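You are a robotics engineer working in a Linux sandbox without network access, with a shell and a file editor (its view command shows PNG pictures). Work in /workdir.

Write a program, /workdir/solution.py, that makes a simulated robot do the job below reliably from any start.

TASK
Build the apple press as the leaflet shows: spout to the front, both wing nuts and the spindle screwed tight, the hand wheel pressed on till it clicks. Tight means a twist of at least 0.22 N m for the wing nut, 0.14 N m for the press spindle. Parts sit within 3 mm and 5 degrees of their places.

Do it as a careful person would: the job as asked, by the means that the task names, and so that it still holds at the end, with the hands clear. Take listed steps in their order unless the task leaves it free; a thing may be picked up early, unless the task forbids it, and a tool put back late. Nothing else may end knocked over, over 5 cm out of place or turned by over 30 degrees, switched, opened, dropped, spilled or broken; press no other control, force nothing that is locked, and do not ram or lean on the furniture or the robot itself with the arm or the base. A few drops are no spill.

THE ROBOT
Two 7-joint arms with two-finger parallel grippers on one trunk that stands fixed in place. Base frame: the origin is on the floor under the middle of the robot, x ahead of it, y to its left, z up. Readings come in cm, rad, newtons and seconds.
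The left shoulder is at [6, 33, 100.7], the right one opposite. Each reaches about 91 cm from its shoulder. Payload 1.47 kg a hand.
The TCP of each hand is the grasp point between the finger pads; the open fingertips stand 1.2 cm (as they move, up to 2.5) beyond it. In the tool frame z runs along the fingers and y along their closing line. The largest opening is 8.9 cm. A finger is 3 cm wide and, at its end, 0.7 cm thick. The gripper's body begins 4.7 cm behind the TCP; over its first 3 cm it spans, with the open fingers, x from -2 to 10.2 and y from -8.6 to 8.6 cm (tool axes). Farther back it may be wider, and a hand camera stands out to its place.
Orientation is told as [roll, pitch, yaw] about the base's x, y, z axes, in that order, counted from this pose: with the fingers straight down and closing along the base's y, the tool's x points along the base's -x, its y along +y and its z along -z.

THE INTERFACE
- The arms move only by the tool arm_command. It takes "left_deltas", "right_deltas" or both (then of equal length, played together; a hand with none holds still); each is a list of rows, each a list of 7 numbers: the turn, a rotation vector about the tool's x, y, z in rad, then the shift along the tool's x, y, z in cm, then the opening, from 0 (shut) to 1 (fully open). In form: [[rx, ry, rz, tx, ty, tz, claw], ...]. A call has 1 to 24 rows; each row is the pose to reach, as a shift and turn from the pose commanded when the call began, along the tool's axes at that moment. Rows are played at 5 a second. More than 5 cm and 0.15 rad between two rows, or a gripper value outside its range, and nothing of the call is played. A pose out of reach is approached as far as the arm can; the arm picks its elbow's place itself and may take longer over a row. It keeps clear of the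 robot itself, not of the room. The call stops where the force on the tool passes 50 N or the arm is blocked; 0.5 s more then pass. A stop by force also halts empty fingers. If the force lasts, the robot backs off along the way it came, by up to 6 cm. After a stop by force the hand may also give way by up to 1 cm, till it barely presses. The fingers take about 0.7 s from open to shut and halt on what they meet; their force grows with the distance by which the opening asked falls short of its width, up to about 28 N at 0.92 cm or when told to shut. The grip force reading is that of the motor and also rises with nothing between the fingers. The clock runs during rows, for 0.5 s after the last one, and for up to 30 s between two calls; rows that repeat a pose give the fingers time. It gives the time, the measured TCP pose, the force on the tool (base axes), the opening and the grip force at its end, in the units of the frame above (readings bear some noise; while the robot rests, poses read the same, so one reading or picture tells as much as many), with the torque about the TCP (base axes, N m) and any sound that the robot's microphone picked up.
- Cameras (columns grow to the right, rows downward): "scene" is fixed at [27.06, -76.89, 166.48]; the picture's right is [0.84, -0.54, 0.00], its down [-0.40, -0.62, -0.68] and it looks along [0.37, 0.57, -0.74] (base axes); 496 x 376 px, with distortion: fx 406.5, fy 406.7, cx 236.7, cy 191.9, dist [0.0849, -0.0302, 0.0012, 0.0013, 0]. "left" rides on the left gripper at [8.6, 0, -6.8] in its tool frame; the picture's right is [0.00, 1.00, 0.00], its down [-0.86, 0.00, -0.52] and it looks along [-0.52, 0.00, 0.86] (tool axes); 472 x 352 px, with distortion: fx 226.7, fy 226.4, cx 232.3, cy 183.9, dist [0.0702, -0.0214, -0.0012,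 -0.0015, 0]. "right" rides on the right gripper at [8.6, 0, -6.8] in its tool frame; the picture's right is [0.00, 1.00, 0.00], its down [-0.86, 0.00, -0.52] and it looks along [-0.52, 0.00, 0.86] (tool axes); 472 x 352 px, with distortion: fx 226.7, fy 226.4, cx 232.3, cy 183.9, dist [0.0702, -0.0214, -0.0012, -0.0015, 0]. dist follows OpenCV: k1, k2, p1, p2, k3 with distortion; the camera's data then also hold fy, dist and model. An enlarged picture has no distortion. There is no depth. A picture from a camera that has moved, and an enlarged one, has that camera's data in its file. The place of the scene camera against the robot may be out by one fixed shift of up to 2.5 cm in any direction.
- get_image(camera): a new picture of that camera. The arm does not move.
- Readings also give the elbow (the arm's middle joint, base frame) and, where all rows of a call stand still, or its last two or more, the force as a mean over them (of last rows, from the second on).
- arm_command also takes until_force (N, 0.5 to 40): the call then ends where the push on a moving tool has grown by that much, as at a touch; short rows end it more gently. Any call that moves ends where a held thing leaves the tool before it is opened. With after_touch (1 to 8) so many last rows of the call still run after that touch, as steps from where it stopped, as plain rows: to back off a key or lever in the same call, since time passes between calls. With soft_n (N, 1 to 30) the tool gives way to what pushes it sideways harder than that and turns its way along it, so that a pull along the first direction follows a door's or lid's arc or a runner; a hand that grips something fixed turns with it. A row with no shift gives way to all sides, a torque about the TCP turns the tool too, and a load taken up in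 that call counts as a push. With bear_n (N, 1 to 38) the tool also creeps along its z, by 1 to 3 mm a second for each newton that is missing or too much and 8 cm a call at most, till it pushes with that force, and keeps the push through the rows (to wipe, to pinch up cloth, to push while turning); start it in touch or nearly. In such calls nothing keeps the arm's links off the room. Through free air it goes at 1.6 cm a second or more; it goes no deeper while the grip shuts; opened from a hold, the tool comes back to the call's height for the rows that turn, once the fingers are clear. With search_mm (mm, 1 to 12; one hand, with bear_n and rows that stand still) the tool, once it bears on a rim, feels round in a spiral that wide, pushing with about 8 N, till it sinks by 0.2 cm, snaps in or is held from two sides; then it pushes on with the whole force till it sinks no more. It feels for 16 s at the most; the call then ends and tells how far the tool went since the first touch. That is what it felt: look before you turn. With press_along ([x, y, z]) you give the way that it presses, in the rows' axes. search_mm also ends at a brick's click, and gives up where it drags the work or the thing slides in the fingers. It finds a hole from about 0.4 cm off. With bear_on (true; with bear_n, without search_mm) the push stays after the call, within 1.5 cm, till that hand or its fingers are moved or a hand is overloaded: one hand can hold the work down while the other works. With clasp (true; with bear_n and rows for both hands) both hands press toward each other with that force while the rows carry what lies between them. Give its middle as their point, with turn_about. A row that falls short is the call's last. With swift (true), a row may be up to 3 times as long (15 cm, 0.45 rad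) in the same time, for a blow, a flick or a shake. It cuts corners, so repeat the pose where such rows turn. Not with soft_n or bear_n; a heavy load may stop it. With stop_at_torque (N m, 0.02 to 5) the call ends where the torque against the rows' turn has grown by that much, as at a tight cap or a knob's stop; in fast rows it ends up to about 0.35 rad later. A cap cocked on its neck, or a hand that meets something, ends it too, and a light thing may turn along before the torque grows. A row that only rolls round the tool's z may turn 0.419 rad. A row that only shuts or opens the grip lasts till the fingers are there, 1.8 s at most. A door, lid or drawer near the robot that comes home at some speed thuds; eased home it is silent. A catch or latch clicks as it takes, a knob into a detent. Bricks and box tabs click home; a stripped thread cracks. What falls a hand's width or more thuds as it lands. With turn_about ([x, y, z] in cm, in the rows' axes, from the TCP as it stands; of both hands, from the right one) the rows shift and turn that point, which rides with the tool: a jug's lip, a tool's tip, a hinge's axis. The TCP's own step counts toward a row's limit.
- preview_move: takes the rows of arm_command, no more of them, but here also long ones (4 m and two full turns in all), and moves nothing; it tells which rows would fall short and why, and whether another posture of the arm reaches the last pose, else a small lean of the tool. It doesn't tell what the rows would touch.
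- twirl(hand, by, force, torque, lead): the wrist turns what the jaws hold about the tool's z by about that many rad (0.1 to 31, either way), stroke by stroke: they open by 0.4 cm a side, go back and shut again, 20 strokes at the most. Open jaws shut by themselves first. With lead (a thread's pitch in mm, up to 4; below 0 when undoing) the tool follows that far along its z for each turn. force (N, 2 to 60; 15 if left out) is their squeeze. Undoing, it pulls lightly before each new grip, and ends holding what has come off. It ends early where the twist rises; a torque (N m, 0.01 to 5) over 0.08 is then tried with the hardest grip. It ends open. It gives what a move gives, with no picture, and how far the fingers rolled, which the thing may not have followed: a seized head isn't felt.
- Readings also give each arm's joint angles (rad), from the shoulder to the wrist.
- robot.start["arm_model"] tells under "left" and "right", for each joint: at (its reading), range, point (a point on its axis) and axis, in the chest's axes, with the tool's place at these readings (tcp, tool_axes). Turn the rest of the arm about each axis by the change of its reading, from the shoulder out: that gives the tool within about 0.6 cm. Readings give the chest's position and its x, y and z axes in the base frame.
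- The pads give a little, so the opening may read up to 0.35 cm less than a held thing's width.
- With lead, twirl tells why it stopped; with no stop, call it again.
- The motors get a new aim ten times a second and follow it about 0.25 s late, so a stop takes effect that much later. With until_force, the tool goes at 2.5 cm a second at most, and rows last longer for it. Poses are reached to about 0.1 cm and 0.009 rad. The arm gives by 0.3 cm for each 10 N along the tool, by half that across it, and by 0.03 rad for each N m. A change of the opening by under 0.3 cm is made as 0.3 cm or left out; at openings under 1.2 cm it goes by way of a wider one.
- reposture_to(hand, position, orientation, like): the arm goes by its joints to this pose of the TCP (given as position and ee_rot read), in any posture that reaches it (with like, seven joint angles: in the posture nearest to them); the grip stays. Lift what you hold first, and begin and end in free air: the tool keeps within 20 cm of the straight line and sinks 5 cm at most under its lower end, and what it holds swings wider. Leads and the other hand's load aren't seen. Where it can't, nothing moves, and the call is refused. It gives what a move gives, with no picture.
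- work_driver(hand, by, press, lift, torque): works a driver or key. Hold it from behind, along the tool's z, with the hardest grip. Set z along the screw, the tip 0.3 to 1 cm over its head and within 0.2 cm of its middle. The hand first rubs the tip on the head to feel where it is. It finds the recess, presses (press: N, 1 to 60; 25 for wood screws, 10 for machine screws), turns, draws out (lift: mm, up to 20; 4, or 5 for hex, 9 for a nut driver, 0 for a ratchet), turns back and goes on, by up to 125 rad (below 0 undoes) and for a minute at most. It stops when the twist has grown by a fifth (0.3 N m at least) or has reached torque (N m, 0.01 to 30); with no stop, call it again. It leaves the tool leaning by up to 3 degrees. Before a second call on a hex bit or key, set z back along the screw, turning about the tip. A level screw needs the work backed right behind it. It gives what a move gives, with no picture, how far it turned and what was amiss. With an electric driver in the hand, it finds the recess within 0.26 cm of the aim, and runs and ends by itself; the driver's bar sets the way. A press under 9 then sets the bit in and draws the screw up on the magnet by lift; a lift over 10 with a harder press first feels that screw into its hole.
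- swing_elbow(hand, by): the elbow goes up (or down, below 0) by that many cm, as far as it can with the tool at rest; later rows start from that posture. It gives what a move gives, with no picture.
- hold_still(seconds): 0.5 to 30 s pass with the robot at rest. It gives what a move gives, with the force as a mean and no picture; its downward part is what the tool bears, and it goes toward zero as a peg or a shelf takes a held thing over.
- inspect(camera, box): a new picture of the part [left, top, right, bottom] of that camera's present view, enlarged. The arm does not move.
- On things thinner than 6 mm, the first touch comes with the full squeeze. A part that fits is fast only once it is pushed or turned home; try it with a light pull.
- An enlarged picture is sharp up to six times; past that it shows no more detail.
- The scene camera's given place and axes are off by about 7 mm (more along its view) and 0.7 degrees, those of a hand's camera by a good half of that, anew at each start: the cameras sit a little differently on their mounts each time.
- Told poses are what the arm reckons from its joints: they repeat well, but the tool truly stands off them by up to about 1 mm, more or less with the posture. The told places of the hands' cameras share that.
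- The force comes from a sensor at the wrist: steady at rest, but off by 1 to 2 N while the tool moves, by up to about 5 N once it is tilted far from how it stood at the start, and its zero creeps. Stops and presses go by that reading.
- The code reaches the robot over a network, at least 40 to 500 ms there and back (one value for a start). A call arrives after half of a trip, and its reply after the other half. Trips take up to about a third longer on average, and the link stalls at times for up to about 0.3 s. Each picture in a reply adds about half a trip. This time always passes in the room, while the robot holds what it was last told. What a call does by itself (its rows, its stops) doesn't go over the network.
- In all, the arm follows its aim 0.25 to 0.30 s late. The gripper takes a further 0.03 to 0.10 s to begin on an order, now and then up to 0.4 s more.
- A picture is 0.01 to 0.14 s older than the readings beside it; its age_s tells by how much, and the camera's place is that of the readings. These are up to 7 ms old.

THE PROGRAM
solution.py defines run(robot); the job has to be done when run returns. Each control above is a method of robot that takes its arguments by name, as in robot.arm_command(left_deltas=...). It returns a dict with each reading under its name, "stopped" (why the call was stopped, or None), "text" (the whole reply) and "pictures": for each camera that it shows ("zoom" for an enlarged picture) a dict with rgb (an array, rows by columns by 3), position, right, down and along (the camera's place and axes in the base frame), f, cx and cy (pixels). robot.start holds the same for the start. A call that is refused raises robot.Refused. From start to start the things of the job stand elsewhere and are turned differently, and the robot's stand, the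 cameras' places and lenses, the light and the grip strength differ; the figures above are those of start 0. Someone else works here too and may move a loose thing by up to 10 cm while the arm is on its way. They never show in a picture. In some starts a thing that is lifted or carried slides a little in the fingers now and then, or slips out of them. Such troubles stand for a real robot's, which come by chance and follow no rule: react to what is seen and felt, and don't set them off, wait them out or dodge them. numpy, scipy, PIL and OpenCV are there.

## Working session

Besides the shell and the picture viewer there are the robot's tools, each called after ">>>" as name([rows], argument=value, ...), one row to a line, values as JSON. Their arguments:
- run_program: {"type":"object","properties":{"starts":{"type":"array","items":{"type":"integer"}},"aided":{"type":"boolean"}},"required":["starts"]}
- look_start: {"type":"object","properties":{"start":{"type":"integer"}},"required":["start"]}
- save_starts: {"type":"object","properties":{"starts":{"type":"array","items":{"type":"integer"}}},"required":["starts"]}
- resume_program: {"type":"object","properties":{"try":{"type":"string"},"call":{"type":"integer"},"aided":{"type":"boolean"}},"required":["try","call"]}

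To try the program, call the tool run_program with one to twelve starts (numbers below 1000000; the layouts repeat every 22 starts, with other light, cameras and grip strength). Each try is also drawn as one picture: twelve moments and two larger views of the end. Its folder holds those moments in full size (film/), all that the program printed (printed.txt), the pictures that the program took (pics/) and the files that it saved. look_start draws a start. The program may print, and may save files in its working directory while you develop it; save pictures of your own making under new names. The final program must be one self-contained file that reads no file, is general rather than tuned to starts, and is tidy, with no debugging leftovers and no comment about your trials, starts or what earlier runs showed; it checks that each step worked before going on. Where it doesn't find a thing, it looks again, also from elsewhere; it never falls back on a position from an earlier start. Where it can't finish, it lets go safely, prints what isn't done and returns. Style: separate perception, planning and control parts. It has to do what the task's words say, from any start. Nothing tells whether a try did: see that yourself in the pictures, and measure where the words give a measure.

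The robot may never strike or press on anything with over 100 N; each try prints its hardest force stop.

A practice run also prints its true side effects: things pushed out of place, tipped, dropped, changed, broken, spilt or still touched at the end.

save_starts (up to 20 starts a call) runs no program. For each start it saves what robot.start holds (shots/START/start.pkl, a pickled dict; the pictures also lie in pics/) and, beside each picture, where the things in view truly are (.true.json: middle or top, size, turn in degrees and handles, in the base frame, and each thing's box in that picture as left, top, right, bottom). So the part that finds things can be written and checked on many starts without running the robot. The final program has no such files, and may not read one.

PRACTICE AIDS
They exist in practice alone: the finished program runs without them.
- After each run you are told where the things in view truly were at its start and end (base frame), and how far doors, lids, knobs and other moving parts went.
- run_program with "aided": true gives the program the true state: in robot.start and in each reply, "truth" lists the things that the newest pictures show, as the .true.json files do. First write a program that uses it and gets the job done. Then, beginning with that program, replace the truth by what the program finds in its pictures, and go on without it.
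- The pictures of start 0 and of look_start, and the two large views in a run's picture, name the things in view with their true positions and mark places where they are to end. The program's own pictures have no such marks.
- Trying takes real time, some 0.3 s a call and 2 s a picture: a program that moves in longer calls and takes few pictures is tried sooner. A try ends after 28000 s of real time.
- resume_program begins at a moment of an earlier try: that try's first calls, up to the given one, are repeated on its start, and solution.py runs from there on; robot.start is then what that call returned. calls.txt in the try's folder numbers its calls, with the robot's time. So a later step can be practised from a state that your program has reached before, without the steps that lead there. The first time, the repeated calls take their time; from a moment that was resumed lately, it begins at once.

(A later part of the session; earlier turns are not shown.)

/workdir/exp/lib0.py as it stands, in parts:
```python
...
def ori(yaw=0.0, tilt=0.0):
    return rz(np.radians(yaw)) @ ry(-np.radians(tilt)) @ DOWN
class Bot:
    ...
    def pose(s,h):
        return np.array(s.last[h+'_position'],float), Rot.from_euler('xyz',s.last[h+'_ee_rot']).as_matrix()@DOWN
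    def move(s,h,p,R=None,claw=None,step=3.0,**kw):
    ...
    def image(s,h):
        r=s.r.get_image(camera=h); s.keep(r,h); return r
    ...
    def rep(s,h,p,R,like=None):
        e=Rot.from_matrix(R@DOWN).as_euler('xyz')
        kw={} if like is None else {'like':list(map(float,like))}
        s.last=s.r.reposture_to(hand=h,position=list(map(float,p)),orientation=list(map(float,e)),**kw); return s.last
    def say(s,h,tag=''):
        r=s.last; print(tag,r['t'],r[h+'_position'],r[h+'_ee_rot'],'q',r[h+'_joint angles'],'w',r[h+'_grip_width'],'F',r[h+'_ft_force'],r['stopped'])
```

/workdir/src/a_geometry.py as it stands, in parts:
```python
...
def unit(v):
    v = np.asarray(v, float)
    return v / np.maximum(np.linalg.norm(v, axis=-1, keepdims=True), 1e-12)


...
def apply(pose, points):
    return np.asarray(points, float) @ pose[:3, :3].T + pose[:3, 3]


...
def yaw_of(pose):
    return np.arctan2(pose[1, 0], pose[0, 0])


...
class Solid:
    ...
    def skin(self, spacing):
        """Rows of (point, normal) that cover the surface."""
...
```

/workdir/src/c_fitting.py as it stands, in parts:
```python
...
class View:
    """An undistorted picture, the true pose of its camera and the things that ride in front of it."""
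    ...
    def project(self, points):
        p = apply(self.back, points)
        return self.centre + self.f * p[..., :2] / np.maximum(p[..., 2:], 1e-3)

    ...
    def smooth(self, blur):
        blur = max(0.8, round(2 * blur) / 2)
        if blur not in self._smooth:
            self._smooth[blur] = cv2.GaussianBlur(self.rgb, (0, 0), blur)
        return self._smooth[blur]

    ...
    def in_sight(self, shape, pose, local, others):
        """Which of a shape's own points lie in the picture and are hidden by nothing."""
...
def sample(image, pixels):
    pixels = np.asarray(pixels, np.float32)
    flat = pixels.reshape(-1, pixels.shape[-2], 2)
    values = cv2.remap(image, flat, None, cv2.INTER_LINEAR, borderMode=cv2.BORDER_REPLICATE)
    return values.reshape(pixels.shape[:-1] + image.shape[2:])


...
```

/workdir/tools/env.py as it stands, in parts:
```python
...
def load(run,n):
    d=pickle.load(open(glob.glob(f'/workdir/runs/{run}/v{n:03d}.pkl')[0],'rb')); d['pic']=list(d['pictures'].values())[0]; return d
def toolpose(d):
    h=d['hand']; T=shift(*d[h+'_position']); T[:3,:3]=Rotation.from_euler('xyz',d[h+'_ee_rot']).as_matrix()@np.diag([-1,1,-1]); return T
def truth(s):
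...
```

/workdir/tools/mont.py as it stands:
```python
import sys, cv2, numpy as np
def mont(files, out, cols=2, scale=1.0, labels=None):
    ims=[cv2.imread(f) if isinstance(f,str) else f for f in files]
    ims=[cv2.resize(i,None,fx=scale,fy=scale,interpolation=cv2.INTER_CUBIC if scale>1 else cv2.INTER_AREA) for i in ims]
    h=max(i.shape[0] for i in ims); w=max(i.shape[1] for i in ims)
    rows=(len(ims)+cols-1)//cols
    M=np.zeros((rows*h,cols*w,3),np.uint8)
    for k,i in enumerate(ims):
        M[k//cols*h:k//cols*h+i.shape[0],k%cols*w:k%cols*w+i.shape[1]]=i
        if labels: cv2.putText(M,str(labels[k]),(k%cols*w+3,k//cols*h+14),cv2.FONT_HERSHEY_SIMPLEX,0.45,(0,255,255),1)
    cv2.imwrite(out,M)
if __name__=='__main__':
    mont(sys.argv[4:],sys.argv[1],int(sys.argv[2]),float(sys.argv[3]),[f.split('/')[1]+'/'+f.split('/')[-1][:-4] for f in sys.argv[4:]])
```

View /workdir/v/a.png

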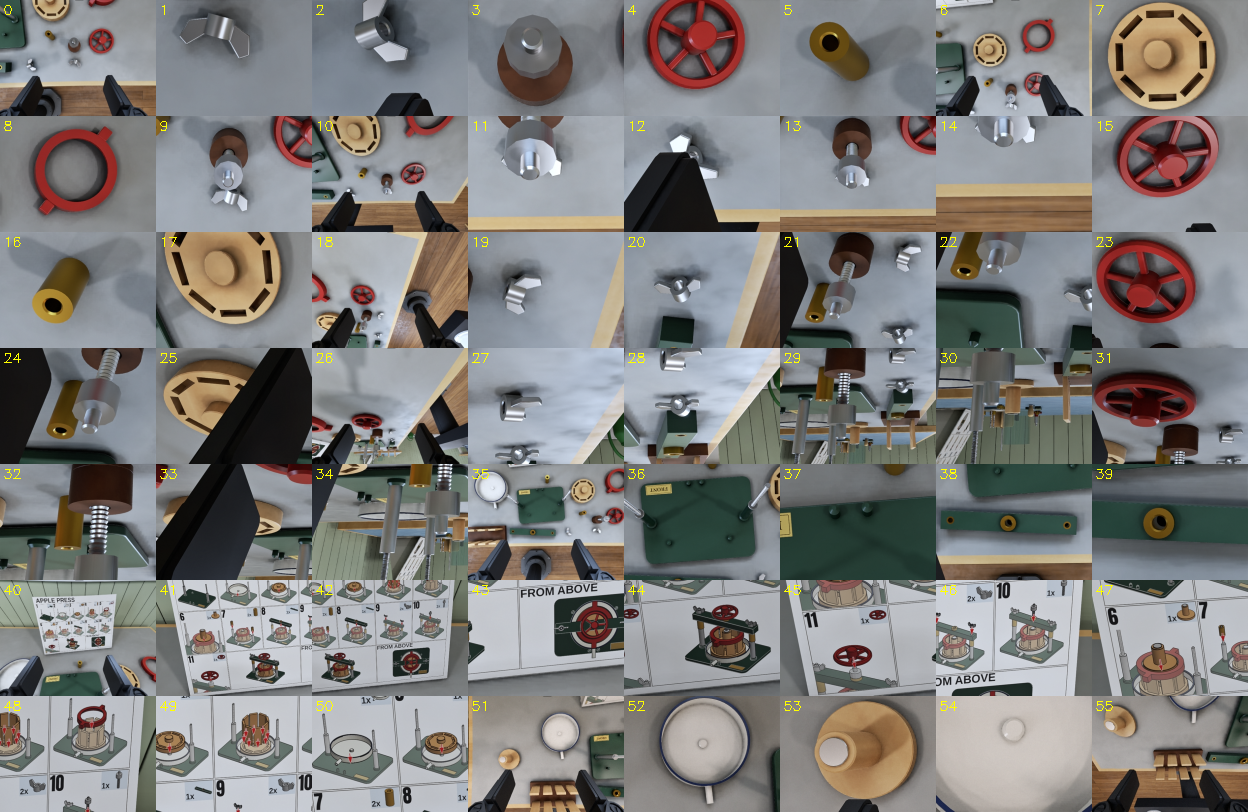

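View /workdir/v/b.png

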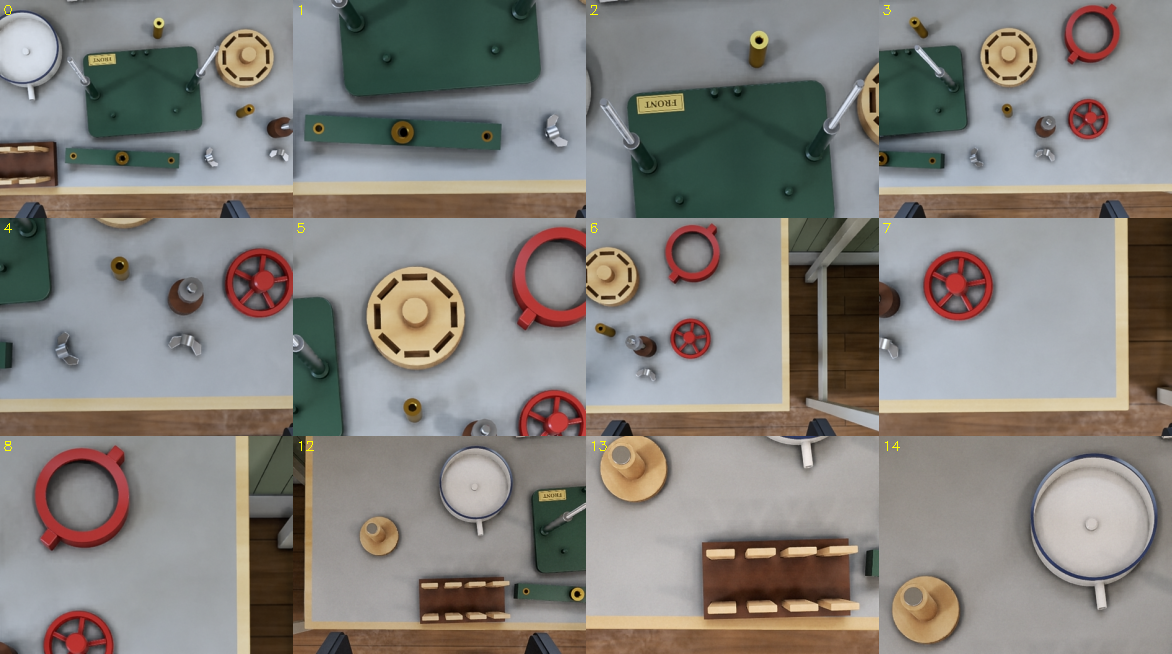

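```bash
cd /workdir; cat exp/e3.py; cat runs/006_start3/printed.txt | tail -30; python3 - <<'E'
exec(open('tools/env.py').read())
for s in range(12):
    print(s,[(n,round(P[0,3],1),round(P[1,3],1),round(yaw_of(P)/DEG)) for n,P in truth(s) if n in('base','beam')], [tuple(np.round(P[:2,3]).astype(int).tolist()) for n,P in truth(s) if n=='spacer'])
E
```

```text
def run(robot):
    b=Bot(robot)
    for h,p in (('right',[50,-35,108]),('left',[50,30,108])):
        q=list(robot.start[h+'_joint angles']); q[6]=0; q[0]=0;q[2]=0;q[4]=0
        r=b.rep(h,p,ori(180,-31.25),q)
    def still(): b.last=robot.hold_still(seconds=0.7)
    h='left'
    for c in (1,0.75,0.5,0.25,0.1,0):
        b.move(h,[62,50,79],ori(270,0),claw=c); still(); b.say(h,b.n); b.image(h)
        b.move(h,[62,50,74.5],step=0.25,until_force=3); still(); b.say(h,'touch'); print(b.last['left_mean force'])
        b.move(h,[62,50,79])
    b.move(h,[62,50,100]); b.move(h,[50,14,108],ori(90,-121.25),claw=1);still(); b.say(h)
    h='right'
    for yaw in (180,90):
        for c in (1,0.5,0.15):
            b.move(h,[50,-15,107],ori(yaw,0),claw=c); still(); b.say(h,b.n); b.zoom('left',[50,-15,118],16); b.zoom('left',[50,-15,110],7)
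    T={t['name']:t for t in robot.start['truth']}['apple press base']
    a=np.radians(T['yaw']); c=np.array(T['centre']); post=c+10.8*np.array([np.cos(a),np.sin(a),0]); print(post)
    b.move('left',[45,35,108],ori(180,-31.25))
    R=ori(200,-50)
    b.move(h,[post[0]-5,post[1]-1.8,100],R,claw=0.6)
    b.move(h,[post[0]-5,post[1]-1.8,82],R); b.image(h)
    b.move(h,[post[0]-1,post[1]-.4,80],R); b.say(h,b.n); b.image(h)
    b.move(h,[post[0]-1,post[1]-.4,80],R,claw=0); still(); b.say(h,b.n); b.image(h)
    for k in range(1,8):
        b.move(h,[post[0]-1-k,post[1]-.4,80],R,step=0.3,until_force=30); b.say(h,'drag'); print(b.last['right_ft_torque'],[(t['centre'],t['yaw'],t['tilt']) for t in b.last['truth'] if 'base' in t['name']])
        if b.last['stopped']: break
    p,_=b.pose(h)
    for k in range(1,4):
        b.move(h,p+[0,0,.4*k],R,step=0.3,until_force=30); b.say(h,'lift'); print(b.last['right_ft_torque'],[(t['centre'],t['yaw'],t['tilt']) for t in b.last['truth'] if 'base' in t['name']])
        if b.last['stopped']: break
    b.move(h,p,R,step=0.3,until_force=30); b.move(h,b.pose(h)[0],claw=0.6); still()
    b.move(h,p+[-6,-2,3]); b.move(h,p+[-6,-2,25]); b.image(h)
 78.3 [50.03, 14.03, 108.0] [3.133, 1.026, -1.576] q [1.772, -1.918, -1.559, 2.337, 0.337, 0.649, -1.897] w 8.88 F [1.2, -0.2, -4.2] None
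6 82.4 [50.03, -14.99, 107.02] [0.002, 0.003, 3.142] q [-0.695, -0.03, 1.07, 1.761, 0.024, 1.393, 0.37] w 8.88 F [0.1, -0.1, -0.1] None
8 86.0 [49.96, -14.94, 106.94] [-0.002, -0.002, 3.142] q [-0.695, -0.028, 1.068, 1.761, 0.028, 1.395, 0.37] w 4.44 F [-0.1, 0.0, -0.3] None
10 89.5 [50.04, -15.03, 107.03] [-0.002, -0.002, 3.142] q [-0.695, -0.024, 1.068, 1.758, 0.024, 1.398, 0.37] w 1.32 F [-0.2, -0.1, -0.2] None
12 95.5 [50.0, -15.03, 107.0] [0.002, 0.0, 1.573] q [-0.668, -0.024, 1.044, 1.759, 0.021, 1.396, 1.941] w 8.88 F [-0.1, 0.1, -0.3] None
14 99.1 [49.98, -14.99, 107.01] [-0.002, 0.004, 1.567] q [-0.668, -0.028, 1.044, 1.761, 0.023, 1.395, 1.944] w 4.44 F [-0.1, 0.2, -0.3] None
16 102.6 [49.98, -14.99, 107.01] [-0.002, 0.004, 1.567] q [-0.668, -0.028, 1.044, 1.761, 0.023, 1.395, 1.944] w 1.32 F [0.0, 0.3, 0.0] None
[ 72.98848599 -19.59835511  82.9       ]
19 116.7 [71.83, -20.19, 79.96] [-0.009, 0.89, -2.801] q [-0.016, 0.756, 0.124, 2.012, -0.333, -0.504, 0.059] w 5.32 F [-7.1, -2.9, 0.5] None
20 119.9 [72.16, -20.3, 79.8] [0.007, 0.88, -2.796] q [0.0, 0.757, 0.11, 2.0, -0.319, -0.485, 0.054] w 1.8 F [-5.0, -4.0, -1.6] None
drag 122.4 [71.11, -20.17, 79.79] [0.004, 0.862, -2.791] q [0.0, 0.731, 0.112, 2.039, -0.323, -0.48, 0.056] w 1.8 F [5.3, -4.3, -0.6] None
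[-0.08, -0.14, -0.26] [([72.6, -8.8, 82.9], -90.0, 0)]
drag 124.4 [70.04, -19.97, 79.78] [-0.002, 0.854, -2.791] q [0.003, 0.707, 0.112, 2.079, -0.321, -0.489, 0.056] w 1.8 F [0.6, -6.4, -8.8] None
[-0.14, 0.04, -0.23] [([72.1, -8.6, 82.9], -92.0, 0)]
drag 126.4 [68.99, -19.86, 79.81] [0.0, 0.857, -2.798] q [0.031, 0.688, 0.093, 2.124, -0.288, -0.522, 0.047] w 1.8 F [6.8, -3.5, -11.2] None
[-0.09, 0.07, -0.24] [([71.5, -8.5, 82.9], -95.0, 0)]
drag 128.4 [67.86, -19.87, 79.82] [-0.005, 0.871, -2.791] q [0.023, 0.675, 0.096, 2.168, -0.3, -0.565, 0.044] w 1.8 F [5.7, -2.0, -14.4] None
[-0.18, 0.06, -0.14] [([71.0, -8.5, 82.9], -97.0, 0)]
drag 130.2 [66.88, -19.89, 79.89] [0.005, 0.871, -2.785] q [0.044, 0.654, 0.082, 2.208, -0.274, -0.588, 0.03] w 1.76 F [5.2, -0.8, -14.9] None
[-0.17, 0.13, -0.08] [([70.4, -8.6, 82.9], -99.0, 0)]
drag 132.1 [66.0, -19.93, 79.92] [-0.002, 0.873, -2.793] q [0.045, 0.641, 0.08, 2.243, -0.269, -0.609, 0.03] w 1.76 F [5.4, -0.4, -15.7] None
[-0.16, 0.16, -0.03] [([70.0, -8.7, 82.9], -101.0, 0)]
drag 134.1 [64.96, -19.96, 80.0] [-0.005, 0.872, -2.798] q [0.051, 0.621, 0.079, 2.283, -0.258, -0.632, 0.026] w 1.76 F [5.7, 0.2, -15.8] None
[-0.05, 0.2, -0.06] [([69.4, -8.8, 82.9], -104.0, 0)]
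lift 135.7 [64.75, -19.87, 80.48] [0.007, 0.866, -2.784] q [0.059, 0.599, 0.075, 2.293, -0.253, -0.613, 0.023] w 1.76 F [-0.9, 0.8, -21.7] None
[-0.45, 0.35, -0.12] [([69.3, -8.7, 83.2], -104.0, 1)]
lift 137.3 [64.95, -19.93, 80.75] [0.009, 0.869, -2.778] q [0.051, 0.595, 0.079, 2.29, -0.265, -0.609, 0.024] w 1.76 F [-2.3, 1.7, -22.4] None
[-0.61, 0.23, 0.03] [([69.4, -8.7, 83.3], -104.0, 2)]
lift 138.8 [65.0, -19.85, 81.13] [0.0, 0.873, -2.791] q [0.049, 0.586, 0.082, 2.292, -0.262, -0.606, 0.031] w 1.8 F [-0.3, 3.7, -23.3] None
[-0.66, 0.24, 0.07] [([69.5, -8.5, 83.5], -104.0, 3)]
0 [('base', np.float64(72.4), np.float64(-10.9), 94), ('beam', np.float64(57.4), np.float64(-6.3), 87)] [(68, -34), (86, -14)]
1 [('base', np.float64(70.2), np.float64(-14.6), -85), ('beam', np.float64(55.7), np.float64(-15.0), -92)] [(65, -35), (87, -24)]
2 [('base', np.float64(71.1), np.float64(-10.1), -81), ('beam', np.float64(54.4), np.float64(-8.0), -96)] [(52, -34), (69, -34)]
3 [('base', np.float64(72.8), np.float64(-8.8), -89), ('beam', np.float64(53.4), np.float64(-9.0), -93)] [(52, -32), (71, -47)]
4 [('base', np.float64(72.5), np.float64(-18.5), 0), ('beam', np.float64(52.8), np.float64(-21.8), -91)] [(62, -40), (65, -70)]
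5 [('base', np.float64(72.5), np.float64(-11.3), -89), ('beam', np.float64(58.0), np.float64(-7.7), -88)] [(52, -40), (72, -41)]
6 [('base', np.float64(72.2), np.float64(-9.6), -86), ('beam', np.float64(56.2), np.float64(-10.2), -89)] [(51, -23), (87, -23)]
7 [('base', np.float64(70.8), np.float64(-16.1), -86), ('beam', np.float64(54.2), np.float64(-11.7), -82)] [(86, -23), (54, -28)]
8 [('base', np.float64(73.7), np.float64(-21.5), -87), ('beam', np.float64(56.7), np.float64(-18.1), -94)] [(50, -24), (56, -70)]
9 [('base', np.float64(74.2), np.float64(-10.1), -90), ('beam', np.float64(52.6), np.float64(-7.4), -89)] [(65, -28), (60, -21)]
10 [('base', np.float64(73.6), np.float64(-13.7), -93), ('beam', np.float64(57.4), np.float64(-13.7), 90)] [(66, -38), (52, -8)]
11 [('base', np.float64(72.6), np.float64(-11.1), -90), ('beam', np.float64(57.9), np.float64(-8.8), -91)] [(64, -38), (52, -35)]
```

```bash
cd /workdir; cat > exp/e5.py <<'E'
def run(robot):
    b=Bot(robot)
    for h,p in (('right',[50,-35,108]),('left',[50,30,108])):
        q=list(robot.start[h+'_joint angles']); q[6]=0; q[0]=0;q[2]=0;q[4]=0
        r=b.rep(h,p,ori(180,-31.25),q)
    def still(): b.last=robot.hold_still(seconds=0.7)
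    h='right'
    T={t['name']:t for t in robot.start['truth']}['apple press base']
    a=np.radians(T['yaw']); c=np.array(T['centre']); post=c+10.8*np.array([np.cos(a),np.sin(a),0]); print(post)
    R=ori(200,-50)
    b.move(h,[post[0]-5,post[1]-1.8,100],R,claw=0.6)
    b.move(h,[post[0]-5,post[1]-1.8,82],R)
    b.move(h,[post[0]-1,post[1]-.4,80],R)
    b.move(h,[post[0]-1,post[1]-.4,80],R,claw=0); still()
    for k in range(2,19,2):
        b.move(h,[post[0]-1-k,post[1]-.4,80],R,step=0.3,until_force=35); b.say(h,'drag'); print([(t['centre'],t['yaw'],t['tilt']) for t in b.last['truth'] if 'base' in t['name']])
        if b.last['stopped']: break
    p,_=b.pose(h)
    b.move(h,p,claw=0.6); still()
    b.move(h,p+[-5,-2,4]); b.move(h,p+[-6,-2,25]); b.image(h)
E
cat exp/lib0.py exp/e5.py > solution.py
```

```text
(no output)
```

>>> run_program(starts=[3], aided=true)

```text
start 3: the program ran to its end; ended at 50 s after 21 calls; force stops 1, the hardest at 50 N; side effects: none; picture: runs/008_start3/film.png
truly, at the start (base frame, cm): apple press base middle [72.8, -8.8, 82.9], turned -89.0 degrees; juice pan middle [76.2, 18.9, 75.2], turned -95.0 degrees; basket disc middle [77.3, -31.0, 75.6], turned -85.0 degrees; basket stave middle [53.9, 23.7, 78.3], turned -86.0 degrees; basket stave middle [54.2, 19.1, 78.3], turned -86.0 degrees; basket stave middle [54.5, 14.5, 78.3], turned -86.0 degrees; basket stave middle [54.8, 10.0, 78.3], turned -86.0 degrees; basket stave middle [60.3, 24.1, 78.3], turned -86.0 degrees; basket stave middle [60.6, 19.6, 78.3], turned -86.0 degrees; basket stave middle [60.9, 15.0, 78.3], turned -86.0 degrees; basket stave middle [61.2, 10.4, 78.3], turned -86.0 degrees; basket hoop middle [86.4, -58.8,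 74.8], turned 149.0 degrees; pressing plate middle [63.8, 35.2, 77.1], turned 3.0 degrees; cross beam middle [53.4, -9.0, 75.6], turned -93.0 degrees; brass spacer middle [52.3, -32.4, 76.0], turned 38.0 degrees; brass spacer middle [71.1, -46.6, 76.0], turned -160.0 degrees
truly, at the end (base frame, cm): apple press base middle [63.4, -10.4, 82.9], turned -127.0 degrees; juice pan middle [76.2, 18.9, 75.2], turned -95.0 degrees; basket disc middle [77.3, -31.0, 75.6], turned -85.0 degrees; basket stave middle [53.9, 23.7, 78.3], turned -86.0 degrees; basket stave middle [54.2, 19.1, 78.3], turned -86.0 degrees; basket stave middle [54.5, 14.5, 78.3], turned -86.0 degrees; basket stave middle [54.8, 10.0, 78.3], turned -86.0 degrees; basket stave middle [60.3, 24.1, 78.3], turned -86.0 degrees; basket stave middle [60.6, 19.6, 78.3], turned -86.0 degrees; basket stave middle [60.9, 15.0, 78.3], turned -86.0 degrees; basket stave middle [61.2, 10.4, 78.3], turned -86.0 degrees; basket hoop middle [86.4, -58.8, 74.8], turned 149.0 degrees; pressing plate middle [63.8, 35.2, 77.1], turned 3.0 degrees; cross beam middle [50.0, -8.0, 75.6], turned -116.0 degrees; brass spacer middle [52.3, -32.4, 76.0], turned 38.0 degrees; brass spacer middle [71.1, -46.6, 76.0], turned -160.0 degrees
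[ 72.98848599 -19.59835511  82.9       ]
STOP stopped in row 3 (right hand): the force on the tool passed its limit at 50 N (the readings are from after the stop); the commanded pose is now the measured one
drag 18.8 [70.02, -20.2, 79.88] [-0.002, 0.874, -2.794] q [-0.456, 0.887, 0.817, 2.066, 0.452, -0.548, -0.986] w 1.8 F [-13.1, -10.2, -7.5] None
[([71.9, -8.8, 83.0], -93.0, 0)]
drag 21.4 [68.08, -19.94, 79.91] [0.004, 0.866, -2.787] q [-0.476, 0.859, 0.836, 2.14, 0.447, -0.581, -0.967] w 1.8 F [3.1, -2.6, -9.8] None
[([70.9, -8.6, 83.0], -97.0, 0)]
drag 24.0 [66.08, -19.86, 80.0] [0.007, 0.874, -2.785] q [-0.513, 0.848, 0.867, 2.22, 0.417, -0.641, -0.941] w 1.76 F [5.2, -1.1, -9.3] None
[([69.8, -8.7, 82.9], -101.0, 0)]
drag 26.6 [63.99, -19.93, 80.09] [-0.005, 0.874, -2.801] q [-0.56, 0.841, 0.913, 2.297, 0.414, -0.691, -0.932] w 1.76 F [5.5, -0.3, -8.6] None
[([68.7, -8.9, 82.9], -106.0, 0)]
drag 29.2 [62.18, -19.93, 80.2] [-0.005, 0.874, -2.798] q [-0.592, 0.824, 0.934, 2.367, 0.394, -0.726, -0.909] w 1.8 F [7.5, 0.9, -6.9] None
[([67.7, -9.1, 82.9], -110.0, 0)]
drag 32.0 [60.12, -19.86, 80.25] [0.005, 0.878, -2.777] q [-0.621, 0.81, 0.953, 2.44, 0.367, -0.771, -0.89] w 1.8 F [9.4, 2.9, -3.7] None
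[([66.6, -9.4, 82.9], -115.0, 0)]
drag 34.8 [58.18, -19.78, 80.3] [0.01, 0.881, -2.775] q [-0.649, 0.815, 0.986, 2.505, 0.367, -0.829, -0.892] w 1.8 F [12.2, 5.4, -1.0] None
[([65.5, -9.6, 82.9], -119.0, 0)]
drag 37.6 [56.25, -19.87, 80.31] [0.004, 0.882, -2.797] q [-0.658, 0.805, 1.0, 2.567, 0.368, -0.887, -0.859] w 1.76 F [16.1, 6.8, -0.1] None
[([64.5, -10.0, 82.9], -123.0, 0)]
drag 40.4 [54.26, -20.08, 80.26] [-0.005, 0.883, -2.803] q [-0.688, 0.798, 1.012, 2.635, 0.34, -0.925, -0.833] w 1.76 F [18.2, 5.7, -0.1] None
[([63.4, -10.4, 82.9], -127.0, 0)]
```

```bash
cd /workdir
cat > /tmp/col.py <<'E'
exec(open('/workdir/tools/env.py').read())
M=pickle.load(open('/workdir/v/mounts.pkl','rb'))
import collections
for s in range(12):
    T=truth(s); out=collections.defaultdict(list); tabs=[]
    for n in (0,3,6,12):
        d=load(f'007_start{s}',n); v=View(d['pic'],toolpose(d)@M[s,d['hand']])
        im=v.smooth(1.0); h,w=im.shape[:2]
        px=im[:int(.8*h)].reshape(-1,3); ch=px/px.sum(1,keepdims=True); neu=(np.abs(ch-1/3).max(1)<.05)&(px.sum(1)>150)
        tab=np.median(px[neu],0); tabs.append(tab)
        items=[(KINDS[k].shape,P) for k,P in T]
        for k,P in T:
            sh=KINDS[k].shape; sight=unit(apply(inv(P),v.eye)-sh.points); f=((sight*sh.skin[:,3:6]).sum(1)>.4)&(sh.colours==KINDS[k].colour)
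            loc=sh.points[f]; loc=loc[v.in_sight(sh,P,loc,[o for o in items if o[1] is not P])]
            if len(loc)>5: out[k].append(sample(im,v.project(apply(P,loc))[None])[0]/tab)
    print(s,np.round(tabs).astype(int).tolist())
    if s in (0,1,2,5,7,9,11):
      line=''
      for k,c in out.items():
        c=np.vstack(c)+.03; L=np.log(c); a=L[:,0]-L[:,1]; b=L[:,1]-L[:,2]; l=L.mean(1)
        q=lambda x:'%.2f/%.2f/%.2f'%tuple(np.percentile(x,[20,50,80]))
        if k in('base','disc','stave','hoop','spacer','pan'): line+=f'   {k} a {q(a)} b {q(b)} l {q(l)}\n'
      print(line,end='')
E
python3 /tmp/col.py; python3 - <<'E'
exec(open('/workdir/tools/env.py').read())
mont([load(f'007_start{s}',3)['pic']['rgb'][:,:,::-1].copy() for s in range(12)],'v/a.png',4,0.66,list(range(12)))
E
```

```text
0 [[147, 151, 156], [151, 155, 158], [151, 156, 158], [143, 139, 135]]
   base a -0.43/-0.41/-0.36 b 0.15/0.16/0.17 l -0.95/-0.85/-0.77
   pan a -0.00/0.00/0.01 b -0.01/-0.01/0.00 l 0.07/0.30/0.36
   disc a 0.14/0.16/0.25 b 0.27/0.31/0.38 l -0.40/0.03/0.11
   stave a 0.10/0.12/0.24 b 0.17/0.21/0.35 l -0.21/0.14/0.22
   spacer a 0.18/0.27/0.31 b 0.58/0.90/1.11 l -1.20/-0.96/-0.54
   hoop a 0.83/1.03/1.15 b -0.01/0.04/0.07 l -0.94/-0.67/-0.56
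1 [[151, 149, 138], [159, 157, 146], [160, 158, 147], [182, 179, 168]]
   base a -0.35/-0.30/-0.24 b 0.05/0.12/0.17 l -0.83/-0.63/-0.44
   pan a -0.02/-0.02/0.01 b -0.05/-0.04/-0.00 l 0.08/0.29/0.37
   disc a 0.11/0.13/0.23 b 0.21/0.25/0.37 l -0.45/0.05/0.12
   stave a 0.10/0.13/0.35 b 0.21/0.24/0.43 l -0.46/0.10/0.16
   spacer a 0.11/0.26/0.31 b 0.46/0.83/1.09 l -1.17/-0.91/-0.30
   hoop a 0.52/0.79/1.14 b -0.01/0.08/0.15 l -1.19/-0.71/-0.36
2 [[173, 178, 177], [158, 158, 152], [159, 157, 150], [184, 183, 178]]
   base a -0.41/-0.29/-0.22 b 0.01/0.08/0.14 l -0.70/-0.55/-0.30
   pan a -0.00/0.01/0.02 b -0.02/-0.01/0.02 l 0.04/0.31/0.35
   disc a 0.11/0.14/0.25 b 0.20/0.24/0.35 l -0.59/0.07/0.15
   stave a 0.11/0.13/0.29 b 0.19/0.22/0.40 l -0.37/0.01/0.17
   spacer a 0.15/0.24/0.28 b 0.52/0.84/0.98 l -1.00/-0.74/-0.28
   hoop a 0.44/0.64/1.07 b -0.09/-0.00/0.12 l -1.20/-0.63/-0.18
3 [[163, 156, 144], [172, 164, 150], [156, 149, 135], [182, 172, 153]]
4 [[144, 143, 141], [144, 141, 137], [143, 140, 136], [169, 169, 161]]
5 [[173, 162, 151], [169, 158, 146], [171, 161, 149], [155, 139, 125]]
   base a -0.39/-0.37/-0.32 b 0.15/0.17/0.19 l -0.99/-0.89/-0.78
   pan a -0.03/-0.02/-0.01 b -0.05/-0.03/-0.01 l 0.15/0.38/0.44
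   disc a 0.13/0.17/0.25 b 0.30/0.34/0.39 l -0.41/-0.00/0.09
   stave a 0.10/0.12/0.29 b 0.22/0.26/0.36 l -0.38/0.09/0.23
   spacer a 0.19/0.27/0.31 b 0.50/0.86/1.06 l -1.08/-0.83/-0.40
   hoop a 0.95/1.09/1.15 b 0.03/0.07/0.10 l -0.75/-0.66/-0.63
6 [[173, 170, 158], [176, 172, 160], [187, 183, 171], [193, 184, 174]]
7 [[204, 190, 175], [172, 160, 148], [183, 171, 157], [210, 196, 178]]
   base a -0.38/-0.35/-0.31 b 0.16/0.18/0.19 l -1.01/-0.84/-0.73
   pan a -0.07/-0.06/-0.01 b -0.08/-0.06/-0.02 l 0.11/0.27/0.31
   disc a 0.09/0.12/0.22 b 0.24/0.29/0.38 l -0.39/0.03/0.10
   stave a 0.01/0.05/0.30 b 0.18/0.22/0.32 l -0.43/0.08/0.13
   spacer a 0.07/0.27/0.32 b 0.56/0.84/1.11 l -1.11/-0.91/-0.23
   hoop a 0.80/1.02/1.13 b 0.02/0.07/0.13 l -1.10/-0.69/-0.59
8 [[138, 134, 125], [136, 131, 121], [130, 125, 114], [166, 169, 162]]
9 [[150, 140, 125], [136, 126, 113], [140, 131, 119], [171, 160, 145]]
   base a -0.41/-0.38/-0.35 b 0.17/0.19/0.21 l -0.97/-0.89/-0.84
   pan a -0.01/-0.01/0.01 b -0.05/-0.04/-0.00 l 0.09/0.35/0.43
   disc a 0.17/0.21/0.30 b 0.31/0.37/0.44 l -0.36/0.01/0.11
   stave a 0.09/0.12/0.31 b 0.20/0.24/0.42 l -0.38/0.16/0.27
   spacer a 0.24/0.32/0.36 b 0.60/0.98/1.16 l -1.53/-0.87/-0.67
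   hoop a 1.01/1.14/1.24 b 0.06/0.09/0.13 l -0.91/-0.70/-0.66
10 [[157, 148, 130], [185, 176, 155], [161, 153, 134], [176, 168, 149]]
11 [[148, 142, 126], [163, 155, 138], [162, 155, 137], [153, 139, 124]]
   base a -0.40/-0.38/-0.35 b 0.16/0.18/0.21 l -1.01/-0.89/-0.83
   pan a -0.02/-0.01/-0.00 b -0.05/-0.04/-0.02 l 0.14/0.35/0.41
   disc a 0.14/0.17/0.26 b 0.29/0.34/0.42 l -0.33/0.03/0.11
   stave a 0.10/0.12/0.27 b 0.21/0.24/0.34 l -0.32/0.12/0.22
   spacer a 0.18/0.28/0.32 b 0.53/0.91/1.08 l -1.21/-0.82/-0.39
   hoop a 0.94/1.13/1.18 b 0.04/0.08/0.12 l -0.74/-0.66/-0.63
```

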